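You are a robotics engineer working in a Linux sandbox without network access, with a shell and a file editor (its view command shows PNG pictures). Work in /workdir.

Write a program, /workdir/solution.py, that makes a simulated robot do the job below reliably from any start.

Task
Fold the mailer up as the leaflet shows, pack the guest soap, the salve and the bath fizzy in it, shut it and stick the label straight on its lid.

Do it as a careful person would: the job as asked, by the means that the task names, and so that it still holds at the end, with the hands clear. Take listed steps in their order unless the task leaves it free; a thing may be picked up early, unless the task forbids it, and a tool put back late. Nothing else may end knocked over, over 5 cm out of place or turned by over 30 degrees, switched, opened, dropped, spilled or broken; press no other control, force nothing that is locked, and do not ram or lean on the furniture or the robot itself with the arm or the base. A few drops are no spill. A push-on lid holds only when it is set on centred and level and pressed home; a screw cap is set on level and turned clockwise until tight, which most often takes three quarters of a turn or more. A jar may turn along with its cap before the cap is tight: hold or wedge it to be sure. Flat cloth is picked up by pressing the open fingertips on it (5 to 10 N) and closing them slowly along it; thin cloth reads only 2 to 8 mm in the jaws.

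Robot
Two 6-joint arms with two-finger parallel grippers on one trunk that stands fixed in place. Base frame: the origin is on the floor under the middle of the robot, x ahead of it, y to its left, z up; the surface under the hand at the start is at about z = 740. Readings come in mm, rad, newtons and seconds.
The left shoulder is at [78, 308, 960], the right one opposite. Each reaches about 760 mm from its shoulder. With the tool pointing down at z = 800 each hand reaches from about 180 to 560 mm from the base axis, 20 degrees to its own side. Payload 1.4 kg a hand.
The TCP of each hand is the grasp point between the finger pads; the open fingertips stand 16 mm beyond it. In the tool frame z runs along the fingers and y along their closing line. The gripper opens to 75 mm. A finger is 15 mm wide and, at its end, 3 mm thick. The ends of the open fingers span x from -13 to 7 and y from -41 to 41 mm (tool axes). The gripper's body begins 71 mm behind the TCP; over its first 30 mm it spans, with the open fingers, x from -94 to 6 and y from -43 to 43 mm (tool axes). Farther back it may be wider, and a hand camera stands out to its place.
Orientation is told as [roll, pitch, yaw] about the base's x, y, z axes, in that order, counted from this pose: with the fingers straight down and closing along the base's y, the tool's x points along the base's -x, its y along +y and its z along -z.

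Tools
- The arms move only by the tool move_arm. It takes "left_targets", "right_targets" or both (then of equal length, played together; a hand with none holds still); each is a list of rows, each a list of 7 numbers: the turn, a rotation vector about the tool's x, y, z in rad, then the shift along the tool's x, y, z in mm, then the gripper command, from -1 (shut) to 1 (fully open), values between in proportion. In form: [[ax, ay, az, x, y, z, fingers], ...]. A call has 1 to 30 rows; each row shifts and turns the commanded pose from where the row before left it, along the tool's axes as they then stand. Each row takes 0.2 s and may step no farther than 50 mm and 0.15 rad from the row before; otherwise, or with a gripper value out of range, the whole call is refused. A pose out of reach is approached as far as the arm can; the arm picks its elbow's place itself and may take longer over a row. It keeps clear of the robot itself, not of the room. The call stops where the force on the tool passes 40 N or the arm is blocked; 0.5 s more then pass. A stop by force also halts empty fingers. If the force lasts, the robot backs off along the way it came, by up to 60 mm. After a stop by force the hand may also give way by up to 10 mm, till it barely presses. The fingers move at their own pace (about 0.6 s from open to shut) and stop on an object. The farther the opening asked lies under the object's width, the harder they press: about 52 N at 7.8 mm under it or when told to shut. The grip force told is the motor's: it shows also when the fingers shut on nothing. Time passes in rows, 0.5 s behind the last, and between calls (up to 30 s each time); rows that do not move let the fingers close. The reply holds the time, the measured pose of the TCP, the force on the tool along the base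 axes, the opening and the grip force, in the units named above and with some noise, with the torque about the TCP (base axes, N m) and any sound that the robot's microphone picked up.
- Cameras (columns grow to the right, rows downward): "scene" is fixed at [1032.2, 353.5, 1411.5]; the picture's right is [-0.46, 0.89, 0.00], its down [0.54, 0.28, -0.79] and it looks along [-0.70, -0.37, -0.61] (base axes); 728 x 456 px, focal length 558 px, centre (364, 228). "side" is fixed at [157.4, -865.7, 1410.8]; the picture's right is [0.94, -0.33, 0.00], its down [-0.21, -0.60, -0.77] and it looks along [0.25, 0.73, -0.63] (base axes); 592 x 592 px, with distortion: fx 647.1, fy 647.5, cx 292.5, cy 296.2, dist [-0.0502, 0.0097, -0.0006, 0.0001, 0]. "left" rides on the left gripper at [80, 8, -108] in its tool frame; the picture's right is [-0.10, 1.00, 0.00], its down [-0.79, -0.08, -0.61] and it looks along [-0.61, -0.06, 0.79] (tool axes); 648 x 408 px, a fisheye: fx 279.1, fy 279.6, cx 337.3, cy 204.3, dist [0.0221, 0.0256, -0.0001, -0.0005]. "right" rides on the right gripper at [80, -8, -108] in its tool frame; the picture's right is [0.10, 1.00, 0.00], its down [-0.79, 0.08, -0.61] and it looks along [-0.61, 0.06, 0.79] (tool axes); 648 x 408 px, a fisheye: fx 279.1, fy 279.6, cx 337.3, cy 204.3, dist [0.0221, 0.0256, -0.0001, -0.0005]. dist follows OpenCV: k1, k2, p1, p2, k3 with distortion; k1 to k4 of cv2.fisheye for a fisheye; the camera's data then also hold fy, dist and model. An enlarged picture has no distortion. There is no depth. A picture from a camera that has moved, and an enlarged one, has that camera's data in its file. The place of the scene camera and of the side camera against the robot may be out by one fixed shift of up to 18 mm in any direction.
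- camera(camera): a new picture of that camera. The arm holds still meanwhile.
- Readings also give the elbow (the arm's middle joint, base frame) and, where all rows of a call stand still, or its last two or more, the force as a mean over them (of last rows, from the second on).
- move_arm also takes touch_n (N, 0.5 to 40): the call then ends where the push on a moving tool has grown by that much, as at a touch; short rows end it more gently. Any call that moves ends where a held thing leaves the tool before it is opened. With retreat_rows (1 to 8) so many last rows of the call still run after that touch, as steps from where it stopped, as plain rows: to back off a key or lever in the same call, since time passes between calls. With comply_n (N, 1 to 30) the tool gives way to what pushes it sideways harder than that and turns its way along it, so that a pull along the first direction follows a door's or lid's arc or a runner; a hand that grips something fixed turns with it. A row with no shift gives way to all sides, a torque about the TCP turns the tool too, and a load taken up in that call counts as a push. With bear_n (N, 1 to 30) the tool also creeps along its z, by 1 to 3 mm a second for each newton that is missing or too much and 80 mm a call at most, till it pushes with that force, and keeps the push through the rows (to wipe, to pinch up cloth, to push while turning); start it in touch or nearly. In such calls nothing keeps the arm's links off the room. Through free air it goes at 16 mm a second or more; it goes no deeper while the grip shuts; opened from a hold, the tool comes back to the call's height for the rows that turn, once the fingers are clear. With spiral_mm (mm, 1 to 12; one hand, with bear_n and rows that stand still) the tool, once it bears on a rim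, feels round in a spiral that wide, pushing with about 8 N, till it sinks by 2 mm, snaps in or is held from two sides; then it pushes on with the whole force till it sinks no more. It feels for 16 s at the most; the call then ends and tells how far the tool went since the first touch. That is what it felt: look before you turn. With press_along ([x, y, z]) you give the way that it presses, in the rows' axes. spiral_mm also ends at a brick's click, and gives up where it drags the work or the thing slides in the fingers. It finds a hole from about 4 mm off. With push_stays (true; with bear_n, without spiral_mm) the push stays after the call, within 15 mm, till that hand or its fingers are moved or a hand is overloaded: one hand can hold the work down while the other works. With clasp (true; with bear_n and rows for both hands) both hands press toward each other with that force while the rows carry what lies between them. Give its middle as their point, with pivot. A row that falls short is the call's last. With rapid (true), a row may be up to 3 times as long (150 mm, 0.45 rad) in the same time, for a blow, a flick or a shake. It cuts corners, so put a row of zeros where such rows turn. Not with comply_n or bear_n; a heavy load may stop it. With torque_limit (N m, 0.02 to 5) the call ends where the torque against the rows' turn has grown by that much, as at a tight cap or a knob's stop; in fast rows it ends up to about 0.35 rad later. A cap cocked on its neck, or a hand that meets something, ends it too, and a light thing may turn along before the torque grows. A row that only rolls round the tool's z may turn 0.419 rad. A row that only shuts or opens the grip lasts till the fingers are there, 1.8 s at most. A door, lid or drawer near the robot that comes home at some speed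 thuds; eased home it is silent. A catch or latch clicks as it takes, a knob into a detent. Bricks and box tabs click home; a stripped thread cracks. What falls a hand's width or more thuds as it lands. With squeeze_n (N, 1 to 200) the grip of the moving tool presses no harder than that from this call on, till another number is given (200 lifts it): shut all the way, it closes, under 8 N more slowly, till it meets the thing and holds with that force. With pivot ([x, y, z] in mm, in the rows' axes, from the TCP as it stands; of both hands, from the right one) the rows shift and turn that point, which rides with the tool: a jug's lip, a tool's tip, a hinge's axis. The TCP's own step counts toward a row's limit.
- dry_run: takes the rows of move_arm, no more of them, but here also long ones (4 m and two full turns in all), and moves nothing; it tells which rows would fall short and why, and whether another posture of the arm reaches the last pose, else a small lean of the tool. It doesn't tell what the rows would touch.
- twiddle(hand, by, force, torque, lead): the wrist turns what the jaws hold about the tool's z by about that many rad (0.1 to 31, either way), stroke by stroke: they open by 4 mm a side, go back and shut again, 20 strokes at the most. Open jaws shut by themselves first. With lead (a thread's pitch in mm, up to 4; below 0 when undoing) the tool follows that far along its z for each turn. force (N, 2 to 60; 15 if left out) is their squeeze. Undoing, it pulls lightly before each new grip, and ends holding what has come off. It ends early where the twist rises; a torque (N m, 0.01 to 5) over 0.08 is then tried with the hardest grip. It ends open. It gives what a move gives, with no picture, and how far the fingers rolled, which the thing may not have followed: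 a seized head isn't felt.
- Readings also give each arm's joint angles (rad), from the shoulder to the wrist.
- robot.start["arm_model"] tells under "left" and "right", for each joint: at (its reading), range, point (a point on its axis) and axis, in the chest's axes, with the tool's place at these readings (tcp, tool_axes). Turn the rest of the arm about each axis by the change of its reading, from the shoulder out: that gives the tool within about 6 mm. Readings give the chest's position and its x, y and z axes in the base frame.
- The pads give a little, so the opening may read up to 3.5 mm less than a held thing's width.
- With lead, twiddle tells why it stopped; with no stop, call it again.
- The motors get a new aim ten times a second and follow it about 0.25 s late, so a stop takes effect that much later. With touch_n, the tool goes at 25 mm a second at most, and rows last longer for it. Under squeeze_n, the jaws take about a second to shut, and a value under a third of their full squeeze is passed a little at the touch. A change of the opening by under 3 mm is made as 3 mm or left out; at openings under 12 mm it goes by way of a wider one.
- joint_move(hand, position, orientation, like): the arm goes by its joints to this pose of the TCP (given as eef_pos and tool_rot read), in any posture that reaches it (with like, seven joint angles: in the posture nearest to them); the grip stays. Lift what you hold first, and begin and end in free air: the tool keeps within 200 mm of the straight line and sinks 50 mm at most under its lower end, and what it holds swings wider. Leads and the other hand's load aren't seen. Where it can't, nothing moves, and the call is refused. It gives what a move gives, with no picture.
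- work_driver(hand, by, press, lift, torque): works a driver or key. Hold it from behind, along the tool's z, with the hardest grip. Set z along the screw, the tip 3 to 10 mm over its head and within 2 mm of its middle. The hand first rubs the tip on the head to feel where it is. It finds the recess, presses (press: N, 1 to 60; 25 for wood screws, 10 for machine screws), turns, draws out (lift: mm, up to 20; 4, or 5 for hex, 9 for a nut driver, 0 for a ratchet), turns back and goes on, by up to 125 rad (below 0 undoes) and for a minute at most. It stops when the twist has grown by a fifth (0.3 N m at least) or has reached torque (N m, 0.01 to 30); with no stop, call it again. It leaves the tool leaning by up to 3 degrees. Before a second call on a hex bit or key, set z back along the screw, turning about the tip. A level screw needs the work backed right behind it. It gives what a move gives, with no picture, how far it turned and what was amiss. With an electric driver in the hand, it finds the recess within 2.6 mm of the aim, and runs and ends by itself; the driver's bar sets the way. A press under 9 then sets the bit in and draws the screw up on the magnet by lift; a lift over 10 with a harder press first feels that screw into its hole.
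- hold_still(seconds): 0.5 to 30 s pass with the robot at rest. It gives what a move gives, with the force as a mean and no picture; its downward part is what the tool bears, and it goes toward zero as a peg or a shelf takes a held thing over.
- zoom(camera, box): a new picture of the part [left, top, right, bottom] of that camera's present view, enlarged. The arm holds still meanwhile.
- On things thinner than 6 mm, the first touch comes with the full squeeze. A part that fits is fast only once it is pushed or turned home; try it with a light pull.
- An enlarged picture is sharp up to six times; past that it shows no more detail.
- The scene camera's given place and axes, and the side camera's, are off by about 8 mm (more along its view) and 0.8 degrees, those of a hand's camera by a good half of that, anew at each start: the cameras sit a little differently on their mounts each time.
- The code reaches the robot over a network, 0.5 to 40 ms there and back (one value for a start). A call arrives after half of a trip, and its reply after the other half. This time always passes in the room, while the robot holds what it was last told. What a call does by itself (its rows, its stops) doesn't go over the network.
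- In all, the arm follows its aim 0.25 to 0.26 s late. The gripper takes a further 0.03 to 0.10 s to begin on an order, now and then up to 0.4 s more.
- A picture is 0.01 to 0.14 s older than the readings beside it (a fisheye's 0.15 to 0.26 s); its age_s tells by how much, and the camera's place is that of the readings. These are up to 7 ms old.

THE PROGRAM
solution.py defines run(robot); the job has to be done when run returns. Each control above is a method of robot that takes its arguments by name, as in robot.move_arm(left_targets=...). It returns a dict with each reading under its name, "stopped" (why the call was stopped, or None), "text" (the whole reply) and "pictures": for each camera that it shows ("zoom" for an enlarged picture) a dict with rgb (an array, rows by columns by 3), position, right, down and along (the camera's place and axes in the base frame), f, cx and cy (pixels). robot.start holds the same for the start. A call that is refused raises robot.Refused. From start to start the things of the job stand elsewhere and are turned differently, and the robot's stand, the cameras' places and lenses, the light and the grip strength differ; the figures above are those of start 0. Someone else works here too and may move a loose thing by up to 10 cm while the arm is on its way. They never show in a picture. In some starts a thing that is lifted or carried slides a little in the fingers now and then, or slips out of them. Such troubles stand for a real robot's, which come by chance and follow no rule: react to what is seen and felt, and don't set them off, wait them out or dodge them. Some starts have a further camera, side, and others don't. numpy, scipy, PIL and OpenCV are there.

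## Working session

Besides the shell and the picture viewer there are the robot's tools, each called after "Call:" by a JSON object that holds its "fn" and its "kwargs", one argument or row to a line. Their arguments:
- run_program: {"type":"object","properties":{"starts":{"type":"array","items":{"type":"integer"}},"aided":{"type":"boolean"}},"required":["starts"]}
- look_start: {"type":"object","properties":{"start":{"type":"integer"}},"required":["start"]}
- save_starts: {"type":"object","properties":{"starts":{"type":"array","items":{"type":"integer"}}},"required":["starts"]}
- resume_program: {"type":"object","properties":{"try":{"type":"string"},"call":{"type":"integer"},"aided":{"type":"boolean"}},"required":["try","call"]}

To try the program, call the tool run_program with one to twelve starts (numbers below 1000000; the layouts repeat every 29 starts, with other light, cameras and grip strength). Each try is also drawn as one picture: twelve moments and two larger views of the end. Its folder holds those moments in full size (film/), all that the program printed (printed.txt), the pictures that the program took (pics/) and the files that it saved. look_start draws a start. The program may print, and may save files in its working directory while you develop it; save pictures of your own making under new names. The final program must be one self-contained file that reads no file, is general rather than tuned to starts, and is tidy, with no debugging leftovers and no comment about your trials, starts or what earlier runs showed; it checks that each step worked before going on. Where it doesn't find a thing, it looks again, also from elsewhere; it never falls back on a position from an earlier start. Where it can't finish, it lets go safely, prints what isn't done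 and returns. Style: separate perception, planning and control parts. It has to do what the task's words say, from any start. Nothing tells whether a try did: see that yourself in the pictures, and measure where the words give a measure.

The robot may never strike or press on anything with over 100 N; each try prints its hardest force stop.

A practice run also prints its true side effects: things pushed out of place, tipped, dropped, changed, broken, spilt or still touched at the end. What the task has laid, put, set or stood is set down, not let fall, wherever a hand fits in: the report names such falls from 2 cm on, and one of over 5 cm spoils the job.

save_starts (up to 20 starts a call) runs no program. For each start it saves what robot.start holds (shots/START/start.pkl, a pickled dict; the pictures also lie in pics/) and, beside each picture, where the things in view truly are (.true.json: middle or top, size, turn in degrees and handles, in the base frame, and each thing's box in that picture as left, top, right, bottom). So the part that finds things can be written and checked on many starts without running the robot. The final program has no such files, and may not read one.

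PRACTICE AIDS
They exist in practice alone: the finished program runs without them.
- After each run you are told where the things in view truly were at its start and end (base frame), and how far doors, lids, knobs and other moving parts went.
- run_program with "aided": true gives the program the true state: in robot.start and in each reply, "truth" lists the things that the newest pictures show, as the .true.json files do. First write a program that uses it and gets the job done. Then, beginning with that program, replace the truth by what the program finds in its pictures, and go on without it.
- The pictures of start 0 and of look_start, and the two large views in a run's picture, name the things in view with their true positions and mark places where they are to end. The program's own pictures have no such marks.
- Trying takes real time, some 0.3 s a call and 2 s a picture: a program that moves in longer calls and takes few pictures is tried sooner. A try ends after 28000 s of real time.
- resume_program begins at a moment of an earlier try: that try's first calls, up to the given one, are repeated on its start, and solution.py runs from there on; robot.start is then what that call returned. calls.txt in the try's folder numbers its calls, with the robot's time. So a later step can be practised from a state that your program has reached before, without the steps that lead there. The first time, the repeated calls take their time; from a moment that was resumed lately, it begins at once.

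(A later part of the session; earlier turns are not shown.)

```bash
cd /workdir
cat > sim.py <<'E'
"""Local stand-in for the robot, for designing motions."""
import mujoco, numpy as np, cv2, pickle
import lib
from lib import *
def v3(v): return ' '.join(f'{x/1000:.5f}' for x in np.ravel(v))
def quat(R): q=np.zeros(4); mujoco.mju_mat2Quat(q,np.ascontiguousarray(R).ravel()); return ' '.join(map(str,q))
def boxg(name,lo,hi,ex=''): lo,hi=np.array(lo,float),np.array(hi,float); return f'<geom name="{name}" type="box" pos="{v3((lo+hi)/2)}" size="{v3(abs(hi-lo)/2)}" {ex}/>'
def cap(name,a,b,r,t='capsule'): return f'<geom name="{name}" type="{t}" fromto="{v3([a,b])}" size="{r/1000}"/>'
class Refused(Exception): pass
class Sim:
    Refused=Refused
    def __init__(s,box=(370,-60,-90),k=0.8e-3,keep=0.59,mu=(1.0,0.8,0.5),feeder=None,tray=None,err=0,seed=0,angles=None,stick=1,goods=None,leaf=None):
        rng=np.random.default_rng(seed); A=[]; W=[]; ACT=[]; EQ=[]; s.keep=keep
        s.off={h:rng.normal(size=3)*err*np.array([1,1,.4]) for h in HANDS}
        fr=np.radians([.2,.25,.2,.35,.25,.4])*JOINT_STIFFNESS*stick
        for h in HANDS:
            m=SIDE[h]; n=h[0].upper()
            links=[SHOULDER*(1,m,1)+s.off[h],(20,0,0),(0,0,264),(-60,0,245),(0,0,74.3),(0,0,0)]
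            ax=[(0,0,m),(0,1,0),(0,1,0),(0,1,0),(m,0,0),(0,0,m)]
            G=['',cap(n+'upper',(0,0,30),(0,0,264),36),cap(n+'fore',(-60,0,30),(-60,0,215),30)+cap(n+'j4',(-60,-38,245),(-60,38,245),31,'cylinder'),cap(n+'j5',(-30,0,74.3),(-85,0,74.3),30,'cylinder'),cap(n+'wrist',(0,0,-28),(0,0,30),28.5,'cylinder'),
               cap(n+'cyl',(0,0,32),(0,0,80),28.5,'cylinder')+boxg(n+'body',(-50,-43,80),(50,43,100))+boxg(n+'cam',(116,-14-8*m,36),(144,14-8*m,66),'group="3"')+cap(n+'camarm',(25,-8*m,50),(116,-8*m,45),6).replace('/>',' group="3"/>')]
            b=''
            for j in range(6):
                b+=f'<body name="{n}{j}" pos="{v3(links[j])}" gravcomp="1" childclass="r{n}"><inertial pos="0 0 {[0,.13,.12,.04,0,.07][j]}" mass="{[.3,1.4,1,.45,.4,.5][j]}" diaginertia=".002 .002 .001"/><joint name="{n}{j}" axis="{" ".join(map(str,ax[j]))}" damping="{JOINT_STIFFNESS[j]*.06}" armature="{.03 if j<3 else .005}" frictionloss="{fr[j]}" solreffriction=".004 1" solimpfriction=".999 .9999 .001"/>{G[j]}'
                ACT.append(f'<position joint="{n}{j}" kp="{JOINT_STIFFNESS[j]}"/>')
            for f in (-1,1):
                b+=f'<body pos="{v3(TIP_FROM_WRIST)}" gravcomp="1"><inertial pos="0 0 -.05" mass=".08" diaginertia="1e-4 1e-4 1e-4"/><joint name="{n}f{f}" type="slide" axis="0 {f} 0" range="0 .0375" limited="true" damping="500" armature="2"/>'
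                lev=[(0,-6,6,2.5),(29,-27,8,7.5),(57,-50,9.5,19),(70,-89,10,24),(82,-89,11,24)]
                for i,(a,c) in enumerate(zip(lev,lev[1:])):
                    A.append(f'<mesh name="{n}m{f}{i}" vertex="{v3([(x,f*y,-u) for u,x0,x1,t in(a,c) for x in(x0,x1) for y in(0,t if x==x1 or u<40 else t*.7)])}"/>')
                    b+=f'<geom name="{n}fin{i}{"+" if f>0 else "-"}" type="mesh" mesh="{n}m{f}{i}"/>'
                b+='</body>'; ACT.append(f'<position joint="{n}f{f}" kp="13300" forcerange="-52 52" forcelimited="true"/>')
            EQ.append(f'<joint joint1="{n}f1" joint2="{n}f-1" solref=".004 1"/>'); W.append(b+'</body>'*6)
        s.k={}
        def body(name):
            p=PANELS[name]; o=p.outline.copy(); j=''
            hs=[(c,1) for c in PANELS.values() if c.parent==name]+([(p,-1)] if p.parent else [])
            for c,sg in hs:
                out=np.cross([0,0,1],c.axis)[:2]; on=abs((p.outline-c.hinge[:2])@out)<.01
                if 'top' not in name: o[on]-=sg*out*(1.5 if sg<0 or name=='bottom' else 0)
                if sg<0: s.k[name]=k*np.ptp(p.outline[on]@c.axis[:2])
            A.append(f'<mesh name="{name}" vertex="{v3([(*q,z) for q in o for z in(0,3)])}"/>')
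            if p.parent: j=f'<joint name="{name}" pos="{v3(p.hinge)}" axis="{v3(p.axis*1000)}" stiffness="{s.k[name]}" damping="{s.k[name]*.03}" armature="3e-5" frictionloss=".003" range="-.09 2.44" limited="true" solreflimit=".004 1" solimplimit=".99 .999 .001" solreffriction=".004 1" solimpfriction=".999 .9999 .001"/>'
            head=f'<body name="{name}">{j}' if p.parent else f'<body name="bottom" pos="{v3([*box[:2],740])}" euler="0 0 {np.radians(box[2])}"><joint type="free" armature="0"/>'
            return head+f'<geom name="{name}" type="mesh" mesh="{name}" density="170" friction="{mu[2]}" rgba=".16 .45 .46 1"/>'+''.join(body(n) for n,c in PANELS.items() if c.parent==name)+'</body>'
        W.append(body('bottom'))
        W.append(f'<geom name="table" type="plane" size="2 2 1" pos="0 0 .74" friction="{mu[1]}" rgba=".75 .6 .38 1"/>'+boxg('beam',(-100,-440,790),(160,440,855),'rgba=".2 .2 .22 1"'))
        feeder=feeder or (box[0]+130,box[1]-340,-90); leaf=leaf or box[0]+300
        W.append(f'<body pos="{v3([*feeder[:2],740])}" euler="0 0 {np.radians(feeder[2])}">'+boxg('feeder',(-60,-59,0),(60,59,75),'rgba=".25 .25 .3 1"')+boxg('label',(-30,-83,74.5),(30,7,75.5),'rgba="1 1 1 1"')+'</body>')
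        W.append(f'<body pos="{v3([leaf,box[1],740])}" euler="0 .4 0">'+boxg('leaflet',(0,-220,0),(3,220,300),'rgba=".9 .9 .9 1"')+'</body>')
        for i,g in enumerate(goods or []):
            W.append(f'<body name="good{i}" pos="{v3(g[:3])}" euler="0 0 {np.radians(g[3])}"><freejoint/><geom name="good{i}" friction=".5" rgba=".9 .6 .6 1" '+('type="box" size=".035 .024 .012" mass=".08"' if i==0 else 'type="cylinder" size=".024 .011" mass=".04"')+'/></body>')
        cl=''.join(f'<default class="r{n}"><geom contype="{a}" conaffinity="{b}" friction="{mu[0]}" rgba="{c} 1"/></default>' for n,a,b,c in(('L',2,5,'.36 .3 .36'),('R',4,3,'.3 .3 .32')))
        s.m=mujoco.MjModel.from_xml_string(f'<mujoco><compiler angle="radian"/><option timestep=".002" integrator="implicitfast" cone="elliptic" impratio="10"><flag multiccd="enable"/></option><default><geom solref=".004 1" solimp=".99 .999 .001" contype="1" conaffinity="7"/>{cl}</default><asset>{"".join(A)}</asset><worldbody>{"".join(W)}</worldbody><equality>{"".join(EQ)}</equality><actuator>{"".join(ACT)}</actuator></mujoco>')
        s.d=mujoco.MjData(s.m); s.names=[n for n in PANELS if n!='bottom']; s.jid=np.array([s.m.joint(n).id for n in s.names]); s.adr=s.m.jnt_qposadr[s.jid]
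        s.peak=np.zeros(len(s.names)); s.slow=s.peak.copy(); s.latched=set(); s.hits={}; s.cmd={}; s.g={}; s.notes=[]
        for n,a in (angles or {}).items(): i=s.names.index(n); s.d.qpos[s.adr[i]]=np.radians(a); s.peak[i]=a/keep; s.slow[i]=.12*a/keep
        for i,h in enumerate(HANDS):
            s.cmd[h]=rest_pose(h); s.g[h]=0; s.d.qpos[8*i:8*i+6]=s.d.ctrl[8*i:8*i+6]=s.ik(h,s.cmd[h])
        s.plastic(0); mujoco.mj_forward(s.m,s.d)
        st=pickle.load(open('/workdir/shots/0/start.pkl','rb')); s.pic={c:st['pictures'][c] for c in('left','right','side')}
        s.mount={h:inverse(read_tip(st,h))@View(s.pic[h]).pose for h in HANDS}
        s.start=s.reply(); s.start['pictures']={c:s.picture(c,False) for c in s.pic}; s.film=[]
    def ik(s,h,p):
        q=joint_angles(h,p); m=joint_margin(h,p)
        if m<0.02: s.hits[f'LIMIT {h} {np.argmin(np.r_[np.minimum(q-JOINT_LOW,JOINT_HIGH-q),q[2]-.39])+1}']=max(s.hits.get('LIMIT',0),round(-np.degrees(m),1))
        return np.clip(q,JOINT_LOW,JOINT_HIGH)-[0,0,0,0,np.pi/2,0]
    def angles(s): return dict(zip(s.names,np.degrees(s.d.qpos[s.adr])))
    def frame(s,n='bottom'): b=s.d.body(n); return pose(b.xpos*1000,b.xmat.reshape(3,3))
    def plastic(s,dt):
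        a=np.degrees(s.d.qpos[s.adr]); s.peak=np.maximum(s.peak,a); s.slow+=np.maximum(.12*a*(a>15)-s.slow,0)*dt/3
        s.m.qpos_spring[s.adr]=np.radians(np.clip((s.peak-10)*.9,0,(s.keep-.12)*s.peak)+s.slow)
        for h in HANDS:
            i=[s.names.index(f'{h} {n}') for n in('outer','top','inner')]
            if abs(a[i[1:]].sum()-180)<4 and abs(a[i[0]]-90)<10: s.latched.add(h)
            if h in s.latched: s.m.qpos_spring[s.adr[i]]=np.pi/2; s.m.jnt_stiffness[s.jid[i]]=3; s.m.dof_damping[s.m.jnt_dofadr[s.jid[i]]]=.03
    def step(s,c1,n):
        c0=s.d.ctrl.copy(); f=np.zeros(6)
        for k in range(n):
            s.d.ctrl[:]=c0+(c1-c0)*(k+1)/n; mujoco.mj_step(s.m,s.d,10); s.plastic(.02)
            if k%5==4:
                for i,(a,b) in enumerate(s.d.contact.geom):
                    if s.m.geom_contype[a]>1 or s.m.geom_contype[b]>1:
                        mujoco.mj_contactForce(s.m,s.d,i,f); key='/'.join(sorted(s.m.geom(g).name.rstrip('+-') for g in(a,b))); s.hits[key]=max(s.hits.get(key,0),round(f[0],1))
    def reply(s):
        r={'stopped':None,'text':'','pictures':{},'clock':s.d.time}
        for i,h in enumerate(HANDS):
            q=s.d.qpos[8*i:8*i+6]+[0,0,0,0,np.pi/2,0]; t,P,D=arm_chain(q); tcp=as_right(h,t)@pose(-TIP_FROM_TCP); R=tcp[:3,:3]@np.diag([-1,1,-1.])
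            r[h+'_eef_pos']=tcp[:3,3]; r[h+'_tool_rot']=[np.arctan2(R[2,1],R[2,2]),-np.arcsin(R[2,0]),np.arctan2(R[1,0],R[0,0])]
            r[h+'_finger_gap']=round(s.d.qpos[8*i+6:8*i+8].sum()*1000,1); r[h+'_grip_force']=abs(s.d.actuator_force[8*i+6])
            w=-np.linalg.lstsq(np.c_[np.cross(D,t[:3,3]-P)/1000,D],s.d.actuator_force[8*i:8*i+6],rcond=None)[0]
            r[h+'_contact_force']=w[:3]*(1,SIDE[h],1); r[h+'_ft_torque']=w[3:]
            if np.linalg.norm(w[:3])>38: s.hits['FORCE '+h]=round(np.linalg.norm(w[:3]))
        return r
    def move_arm(s,left_targets=None,right_targets=None,squeeze_n=None,**o):
        T={'left':left_targets,'right':right_targets}; c=s.d.ctrl.copy()
        for k in range(len(left_targets or right_targets)):
            for i,h in enumerate(HANDS):
                if T[h]:
                    r=np.array(T[h][k]); assert np.linalg.norm(r[:3])<.15 and np.linalg.norm(r[3:6])<50,r
                    s.cmd[h]=s.cmd[h]@pose(-TIP_FROM_TCP)@pose(r[3:6],rotation(r[:3]))@pose(TIP_FROM_TCP)
                    c[8*i:8*i+6]=s.ik(h,s.cmd[h]); c[8*i+6:8*i+8]=(r[6]+1)*.01875-.004*(r[6]<=-1)
                    if squeeze_n: s.m.actuator_forcerange[8*i+6:8*i+8]=-min(squeeze_n,52),52
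            s.step(c,10)
        s.step(c,15); return s.reply()
    def hold_still(s,seconds):
        s.step(s.d.ctrl.copy(),int(min(seconds,1)*50))
        for _ in range(int(max(seconds-1,0)*10)): s.plastic(.1)
        s.d.time+=max(seconds-1,0); return s.reply()
    def cast(s,P,rays,shape,own=False):
        n=len(rays); gid=np.zeros(n,np.int32); dist=np.zeros(n); nor=np.zeros(3*n); vec=np.ascontiguousarray(rays@P[:3,:3].T)
        mujoco.mj_multiRay(s.m,s.d,P[:3,3]/1000,vec.ravel(),np.array([1,1,1,not own,0,0],np.uint8),1,-1,gid,dist,nor,n,5.)
        nor=nor.reshape(-1,3); sh=.72+.3*(nor@unit([-.45,.3,.8]))
        return (np.where(gid[:,None]<0,.5,s.m.geom_rgba[gid,:3]*sh[:,None]).clip(0,1)*255).reshape(*shape,3).astype(np.uint8),gid.reshape(shape)
    def picture(s,c,draw=True):
        p=dict(s.pic[c]); v=View(p); P=T=v.pose
        if c in HANDS: P=read_tip(s.reply(),c)@s.mount[c]; T=pose(s.off[c])@P
        p.update(position=P[:3,3],right=P[:3,0],down=P[:3,1],along=P[:3,2])
        if draw: p['rgb']=s.cast(T,v.local_rays(np.stack(np.meshgrid(*map(np.arange,v.size)),-1)),v.size[::-1],c in HANDS)[0]
        return p
    def camera(s,camera): return {'pictures':{camera:s.picture(camera)},'text':'','stopped':None}
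    def snap(s,tag,views=((-60,35),),at=(20,0,60),span=230,px=300):
        ims=[]; B=on_table(*place_of(s.frame()))
        for az,el in views:
            z=-np.array([cosd(az)*cosd(el),sind(az)*cosd(el),sind(el)]); x=unit(np.cross(z,[0,0,1])); P=B@pose(np.array(at)-800*z,np.array([x,np.cross(z,x),z]).T)
            u,w=np.meshgrid(np.linspace(-1,1,px),np.linspace(-.8,.8,int(px*.8)))
            im,g=s.cast(P,unit(np.c_[u.ravel()*span,w.ravel()*span,np.full(u.size,800)]),u.shape); b=s.m.geom_bodyid[g]
            im[1:,1:][(b[1:,1:]!=b[:-1,1:])|(b[1:,1:]!=b[1:,:-1])]=0; ims.append(im[:,:,::-1])
        im=np.ascontiguousarray(np.hstack(ims)); cv2.putText(im,tag,(4,14),0,.5,(255,255,255),1); s.film.append(im)
    def save(s,cols=3):
        f=s.film+[s.film[0]*0]*(-len(s.film)%cols); cv2.imwrite('/workdir/tmp/m.png',np.vstack([np.hstack(f[i:i+cols]) for i in range(0,len(f),cols)]))
    def report(s,tag,tips=False):
        ab=lambda n:''.join(w[0] for w in n.split()) if ' ' in n else n
        hits={k:v for k,v in s.hits.items() if v>0.2 and(tips or 'fin0' not in k) or k[:3] in('LIM','FOR')}; s.hits={}
        return f"{tag} t{s.d.time:.0f} {place_of(s.frame()).round(1).tolist()} "+' '.join(f'{ab(k)}={v:.0f}' for k,v in s.angles().items() if abs(v)>2.5)+' | '+', '.join(f'{k} {v:g}' for k,v in hits.items())
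E
python3 build.py; python3 - <<'E'
import time
from sim import *
t=time.time(); s=Sim(angles={'back':82,'front':82,'right back ear':82}); print(time.time()-t)
for _ in range(5): s.hold_still(1)
print(time.time()-t,s.report('a')); s.snap('a',((-60,35),(20,30),(90,85))); s.save(1); print(time.time()-t)
s.camera('left'); print(time.time()-t)
E
```

```text
0.010216951370239258
0.09593534469604492 a t5 [370.0, -60.0, -90.0] front=82 back=82 rbe=82 | 
0.1712355613708496
0.2840902805328369
```

View /workdir/tmp/m.png

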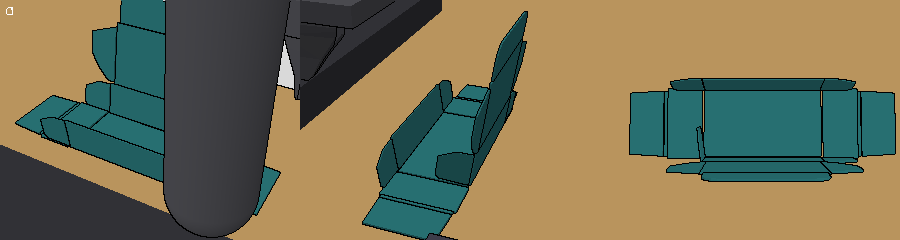

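```bash
cd /workdir && ls -la . src exp && wc -l src/*.py sim.py exp/dev.py
```

```text
.:
total 144
drwxr-xr-x  9 agent agent  4096 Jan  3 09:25 .
drwxr-xr-x 22 root  root   4096 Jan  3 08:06 ..
-rw-r--r--  1 agent agent   588 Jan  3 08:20 build.py
drwxr-xr-x  2 agent agent  4096 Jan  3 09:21 exp
-rwxr-xr-x  1 agent agent   330 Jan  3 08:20 last.sh
-rw-r--r--  1 agent agent 29725 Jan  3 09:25 lib.py
-rw-r--r--  1 agent agent   585 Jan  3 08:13 mont.py
drwxr-xr-x  2 agent agent  4096 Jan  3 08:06 pics
-rw-r--r--  1 agent agent  1645 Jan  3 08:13 rect.py
drwxr-xr-x 25 agent agent  4096 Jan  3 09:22 runs
drwxr-xr-x 22 agent agent  4096 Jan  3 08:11 shots
-rw-r--r--  1 agent agent 12569 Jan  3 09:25 sim.py
-rw-r--r--  1 agent agent 29723 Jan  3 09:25 solution.py
drwxr-xr-x  2 agent agent  4096 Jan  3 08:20 src
drwxr-xr-x  3 agent agent  4096 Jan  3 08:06 start0
-rw-r--r--  1 agent agent  1030 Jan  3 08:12 summ.py
drwxr-xr-x  2 agent agent  4096 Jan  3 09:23 tmp

exp:
total 112
drwxr-xr-x 2 agent agent 4096 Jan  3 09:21 .
drwxr-xr-x 9 agent agent 4096 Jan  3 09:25 ..
-rw-r--r-- 1 agent agent  624 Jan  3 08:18 a2.py
-rw-r--r-- 1 agent agent 2509 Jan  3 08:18 a3.py
-rw-r--r-- 1 agent agent  708 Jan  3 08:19 a4.py
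-rw-r--r-- 1 agent agent  845 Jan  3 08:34 a5.py
-rw-r--r-- 1 agent agent  551 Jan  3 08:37 a6.py
-rw-r--r-- 1 agent agent 6101 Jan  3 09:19 dev.py
-rw-r--r-- 1 agent agent 1140 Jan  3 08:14 e1.py
-rw-r--r-- 1 agent agent 1462 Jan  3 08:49 e10.py
-rw-r--r-- 1 agent agent 1155 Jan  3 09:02 e11.py
-rw-r--r-- 1 agent agent  762 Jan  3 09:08 e12.py
-rw-r--r-- 1 agent agent 1671 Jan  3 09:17 e13.py
-rw-r--r-- 1 agent agent 1031 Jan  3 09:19 e14.py
-rw-r--r-- 1 agent agent 1291 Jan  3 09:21 e15.py
-rw-r--r-- 1 agent agent 1098 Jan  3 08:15 e2.py
-rw-r--r-- 1 agent agent  166 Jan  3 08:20 e3.py
-rw-r--r-- 1 agent agent  680 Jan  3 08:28 e4.py
-rw-r--r-- 1 agent agent 1230 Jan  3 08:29 e5.py
-rw-r--r-- 1 agent agent 1350 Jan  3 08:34 e6.py
-rw-r--r-- 1 agent agent 1644 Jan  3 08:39 e7.py
-rw-r--r-- 1 agent agent  754 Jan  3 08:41 e8.py
-rw-r--r-- 1 agent agent 1450 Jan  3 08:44 e9.py
-rw-r--r-- 1 agent agent 3812 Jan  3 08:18 flat.py
-rw-r--r-- 1 agent agent  541 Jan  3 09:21 frc.py
-rw-r--r-- 1 agent agent 3361 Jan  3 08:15 lib0.py
-rw-r--r-- 1 agent agent  947 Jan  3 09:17 top.py

src:
total 48
drwxr-xr-x 2 agent agent 4096 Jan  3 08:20 .
drwxr-xr-x 9 agent agent 4096 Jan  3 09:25 ..
-rw-r--r-- 1 agent agent 2807 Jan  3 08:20 00_head.py
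-rw-r--r-- 1 agent agent 2802 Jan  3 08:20 10_mailer.py
-rw-r--r-- 1 agent agent 6612 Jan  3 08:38 20_arm.py
-rw-r--r-- 1 agent agent 8005 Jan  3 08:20 30_view.py
-rw-r--r-- 1 agent agent 2141 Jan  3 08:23 40_plan.py
-rw-r--r-- 1 agent agent 5717 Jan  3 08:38 50_control.py
-rw-r--r-- 1 agent agent 1641 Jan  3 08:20 60_job.py
   96 src/00_head.py
   62 src/10_mailer.py
  137 src/20_arm.py
  173 src/30_view.py
   47 src/40_plan.py
  121 src/50_control.py
   40 src/60_job.py
  135 sim.py
  103 exp/dev.py
  914 total
```

```bash
cd /workdir && cat src/00_head.py src/10_mailer.py src/20_arm.py
```

```text
"""Fold a gift mailer, pack it, shut it and label it.

Lengths are in mm.  A pose is a 4 x 4 matrix.  A hand's pose is that of its fingertips, with the
tool's axes.  The box frame lies on the table under the middle of the mailer's bottom, with X to
the right and Y towards the lid.
"""
import cv2
import numpy as np
from scipy import ndimage
from scipy.optimize import least_squares

TABLE_Z = 740.0
HANDS = ("left", "right")
SIDE = {"left": -1, "right": 1}
OTHER = {"left": "right", "right": "left"}


class Failure(Exception):
    """A step that could not be done."""


# ======================================================================================
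# Geometry
# ======================================================================================

def unit(v):
    v = np.asarray(v, float)
    return v / (np.linalg.norm(v, axis=-1, keepdims=True) + 1e-12)


def sind(degrees):
    return np.sin(np.radians(degrees))


def cosd(degrees):
    return np.cos(np.radians(degrees))


def rotation(vector):
    return cv2.Rodrigues(np.asarray(vector, float))[0]


def rotation_vector(matrix):
    axis = np.array([matrix[2, 1] - matrix[1, 2], matrix[0, 2] - matrix[2, 0],
                     matrix[1, 0] - matrix[0, 1]]) / 2
    sine = np.linalg.norm(axis)
    return axis * np.arctan2(sine, (np.trace(matrix) - 1) / 2) / max(sine, 1e-12)


def pose(position=(0, 0, 0), axes=None):
    result = np.eye(4)
    result[:3, 3] = position
    if axes is not None:
        result[:3, :3] = axes
    return result


def inverse(frame):
    return pose(-frame[:3, :3].T @ frame[:3, 3], frame[:3, :3].T)


def apply(frame, points):
    return np.asarray(points, float) @ frame[:3, :3].T + frame[:3, 3]


def on_table(x, y, yaw):
    """The frame that lies on the table at x, y, turned by yaw degrees."""
    return pose((x, y, TABLE_Z), rotation((0, 0, np.radians(yaw))))


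def place_of(frame):
    """x, y and yaw of a frame that lies on the table."""
    return np.array([frame[0, 3], frame[1, 3], np.degrees(np.arctan2(frame[1, 0], frame[0, 0]))])


def turn_about(point, axis, degrees):
    axes = rotation(unit(axis) * np.radians(degrees))
    return pose(point - axes @ np.asarray(point, float), axes)


def blend(first, second, share):
    turn = rotation_vector(first[:3, :3].T @ second[:3, :3])
    return pose(first[:3, 3] + share * (second[:3, 3] - first[:3, 3]),
                first[:3, :3] @ rotation(share * turn))


def separation(first, second):
    """Distance (mm) and angle (rad) between two poses."""
    return (np.linalg.norm(first[:3, 3] - second[:3, 3]),
            np.linalg.norm(rotation_vector(first[:3, :3].T @ second[:3, :3])))


def arc(x, y, radius, start, end, count=5):
    return [(x + radius * cosd(a), y + radius * sind(a)) for a in np.linspace(start, end, count)]


# ======================================================================================
# The mailer: its panels as they lie in the flat blank
# ======================================================================================

CARD = 3.0


class Panel:
    """A stiff piece of the blank; it rises about a crease through `hinge` on its parent."""

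    def __init__(self, parent, hinge, outward, outline):
        self.parent = parent
        self.hinge = np.array([*hinge, CARD / 2])
        self.axis = np.cross([*outward, 0], [0, 0, 1.0])
        self.outline = np.array(outline, float)


def make_panels():
    def both_halves(half):
        return half + [(-x, y) for x, y in half[::-1] if abs(x) > 1e-6]

    panels = {
        "bottom": Panel(None, (0, 0), (0, 1), both_halves([(98, -56.5), (98, 56.5)])),
        "front": Panel("bottom", (0, -56.5), (0, -1),
                       both_halves(arc(0, -114.3, 11, 90, 0) + [(95, -114.3), (95, -56.5)])),
        "back": Panel("bottom", (0, 56.5), (0, 1), both_halves([(95, 56.5), (95, 114.3)])),
        "lid": Panel("back", (0, 114.3), (0, 1), both_halves([(87, 114.3), (87, 223)])),
        "tuck": Panel("lid", (0, 223), (0, 1), both_halves([(82, 223)] + arc(60, 252, 22, 0, 90))),
    }
    ear = [(95, 59.5), (142, 59.5), (147, 64.5), (147, 96), (122, 110), (95, 112)]
    wings = [
        ("front ear", "front", 95, [(x, -y) for x, y in ear[::-1]]),
        ("back ear", "back", 95, ear),
        ("outer", "bottom", 98, [(98, -56.5), (101, -57.7), (156.5, -57.7), (156.5, 57.7),
                                 (101, 57.7), (98, 56.5)]),
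        ("top", "{} outer", 156.5, [(156.5, -54), (162, -54), (162, 54), (156.5, 54)]),
        ("inner", "{} top", 162, [(162, -54), (218.5, -50.5), (218.5, 50.5), (162, 54)]),
        ("flap", "lid", 87, [(87, 116), (95, 117.5), (105, 123), (115, 132.5), (125, 145.5),
                             (135, 162), (135, 199), (87, 216)]),
    ]
    for hand, side in SIDE.items():
        for name, parent, crease, outline in wings:
            panels[f"{hand} {name}"] = Panel(parent.format(hand), (side * crease, 0), (side, 0),
                                             [(side * x, y) for x, y in outline[::side]])
    return panels


PANELS = make_panels()
SLOTS = [np.array([(89, 18), (93.5, 18), (93.5, 41), (89, 41)]) * (sx, sy)
         for sx in (-1, 1) for sy in (-1, 1)]


def panel_frames(angles):
    """Where each panel of the flat blank is carried by the given crease angles (degrees)."""
    frames = {"bottom": np.eye(4)}
    for name, panel in PANELS.items():
        if panel.parent:
            frames[name] = frames[panel.parent] @ turn_about(panel.hinge, panel.axis,
                                                             angles.get(name, 0.0))
    return frames


# ======================================================================================
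# The arms: kinematics, and what lies between their readings and the truth
# ======================================================================================

JOINT_LOW = np.array([-2.583, -1.536, 0.035, -1.536, 0.035, -2.059])
JOINT_HIGH = np.array([3.019, 2.059, 3.054, 1.536, 3.107, 2.059])
JOINT_STIFFNESS = np.array([240.0, 300.0, 280.0, 30.0, 18.0, 15.0])
SHOULDER = np.array([60.0, -300.0, 960.0])
UPPER_ARM, FOREARM, FOREARM_BEND, WRIST_LINK = 264.0, 252.24, 0.2402, 74.3
TIP_FROM_TCP = np.array([-5.0, 0.0, 16.0])
TIP_FROM_WRIST = np.array([44.0, 0.0, 166.1]) + TIP_FROM_TCP
FULL_GAP = 75.0
MIRROR = np.diag([1.0, -1.0, 1.0, 1.0])


def as_right(hand, frame):
    """The left arm is the mirror image of the right one."""
    return MIRROR @ frame @ MIRROR if hand == "left" else frame


def joint_angles(hand, tip):
    """The six joint angles for a fingertip pose; the elbow is straight where it is too far."""
    tip = as_right(hand, tip)
    across, _, along = tip[:3, :3].T
    wrist = apply(tip, -TIP_FROM_WRIST) - SHOULDER
    outward = unit([wrist[0], wrist[1], 0])
    normal = np.array([-outward[1], outward[0], 0])
    pitch = np.arctan2(along @ outward, along[2]) % (2 * np.pi)
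    swivel = np.cos(pitch) * outward - [0, 0, np.sin(pitch)]
    reach = wrist @ outward - WRIST_LINK * np.sin(pitch) - 20
    height = wrist[2] - WRIST_LINK * np.cos(pitch)
    elbow = np.arccos(np.clip((reach ** 2 + height ** 2 - UPPER_ARM ** 2 - FOREARM ** 2)
                              / (2 * UPPER_ARM * FOREARM), -1, 1))
    shoulder = np.arctan2(reach, height) - np.arctan2(FOREARM * np.sin(elbow),
                                                      UPPER_ARM + FOREARM * np.cos(elbow))
    return np.array([np.arctan2(outward[1], outward[0]), shoulder, elbow + FOREARM_BEND,
                     pitch - shoulder - elbow - FOREARM_BEND,
                     np.pi / 2 - np.arcsin(np.clip(along @ normal, -1, 1)),
                     np.arctan2(-swivel @ tip[:3, 1], swivel @ across)])


def joint_margin(hand, tip):
    """How far (rad) the nearest joint is from its end; below zero the pose is out of reach."""
    angles = joint_angles(hand, tip)
    return min((angles - JOINT_LOW).min(), (JOINT_HIGH - angles).min(),
               angles[2] - FOREARM_BEND - 0.15)


def arm_chain(angles):
    """Fingertip pose of the right arm, and a point on and the direction of each joint's axis."""
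    links = ((0, 0, 0), (20, 0, 0), (0, 0, UPPER_ARM), (-60, 0, 245), (0, 0, WRIST_LINK), (0, 0, 0))
    point, axes, points, directions = SHOULDER, np.eye(3), [], []
    for link, axis, angle in zip(links, (2, 1, 1, 1, 0, 2), angles - [0, 0, 0, 0, np.pi / 2, 0]):
        point = point + axes @ link
        points.append(point)
        directions.append(axes[:, axis])
        axes = axes @ rotation(np.eye(3)[axis] * angle)
    return pose(point + axes @ TIP_FROM_WRIST, axes), np.array(points), np.array(directions)


def gravity_torques(angles):
    """Roughly what the arm's own weight puts on each joint (N m)."""
    tip, points, directions = arm_chain(angles)
    centres = np.array([points[0], points[1:3].mean(0), points[2:4].mean(0),
                        points[4] - 50 * directions[4], points[4], apply(tip, (-39, 0, -116))])
    weights = np.triu(np.tile([0, 13.7, 9.8, 4.5, 3.9, 5.9], (6, 1)))
    moments = (weights @ centres - weights.sum(1)[:, None] * points) / 1000
    return moments[:, 0] * directions[:, 1] - moments[:, 1] * directions[:, 0]


def pushing(hand, tip, force):
    """The pose to aim at so that the soft joints make fingertips held at `tip` exert `force`."""
    angles = joint_angles(hand, tip)
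    rest, points, directions = arm_chain(angles)
    levers = np.cross(directions, rest[:3, 3] - points) / 1000
    torques = levers @ (np.asarray(force) * (1, SIDE[hand], 1))
    return tip @ as_right(hand, inverse(rest) @ arm_chain(angles + torques / JOINT_STIFFNESS)[0])


class ArmModel:
    """Joint offsets, sag and play of one arm, and how its base and its camera really sit."""

    SPREAD = np.r_[0.5, 1, 1, 4, 3, 3,                 # joint offsets, degrees
                   0.01, 0.1, 0.15, 0.5, 0.5, 0.01,    # sag, degrees per N m
                   0.01, 0.01, 0.01, 0.25, 0.25, 0.01, # play, degrees
                   15, 15, 10, 0.4, 0.4, 0.4,          # base, mm and degrees
                   3, 3, 3, 0.5, 0.5, 0.5]             # camera, mm and degrees

    def __init__(self, hand, mount):
        self.hand = hand
        self.mount = mount
        self.errors = np.zeros(len(self.SPREAD))

    def tip_at(self, angles, torques):
        offset, sag, play, base, _ = self.errors.reshape(5, 6)
        tip = arm_chain(angles + np.radians(offset + sag * torques + play * np.tanh(torques / 0.1)))[0]
        tilt = rotation(np.radians(base[3:]))
        return as_right(self.hand, pose(SHOULDER - tilt @ SHOULDER + base[:3], tilt) @ tip)

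    def camera_on(self, tip):
        slip = self.errors[-6:]
        return tip @ self.mount @ pose(slip[:3], rotation(np.radians(slip[3:])))

    def true_pose(self, read):
        angles = joint_angles(self.hand, read)
        return self.tip_at(angles, gravity_torques(angles))

    def read_pose(self, true):
        read = true
        for _ in range(4):
            read = read @ inverse(self.true_pose(read)) @ true
        return read


def calibrate(models, sightings, blank):
    """Fit the arm models to (hand, read pose, camera pose in the box frame) triples.

    Returns the blank's frame and the root mean square of what is left unexplained (mm).
    """
    postures = [joint_angles(hand, read) for hand, read, _ in sightings]
    torques = [gravity_torques(angles) for angles in postures]

    def misfit(x):
        for hand, share in zip(HANDS, x[3:].reshape(2, -1)):
            models[hand].errors = share * ArmModel.SPREAD
        box, rows = on_table(*x[:3]), []
        for (hand, _, seen), angles, torque in zip(sightings, postures, torques):
            gap = inverse(box @ seen) @ models[hand].camera_on(models[hand].tip_at(angles, torque))
            rows += [apply(gap, (0, 0, 150)) - (0, 0, 150), 150 * rotation_vector(gap[:3, :3])]
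        return np.r_[np.ravel(rows) / 0.4, x[3:]]

    fit = least_squares(misfit, np.r_[place_of(blank), np.zeros(2 * len(ArmModel.SPREAD))],
                        loss="soft_l1", f_scale=2.5, max_nfev=25, ftol=1e-4)
    left_over = misfit(fit.x)[:6 * len(sightings)] * 0.4
    return on_table(*fit.x[:3]), float(np.sqrt(np.mean(left_over ** 2)))
```

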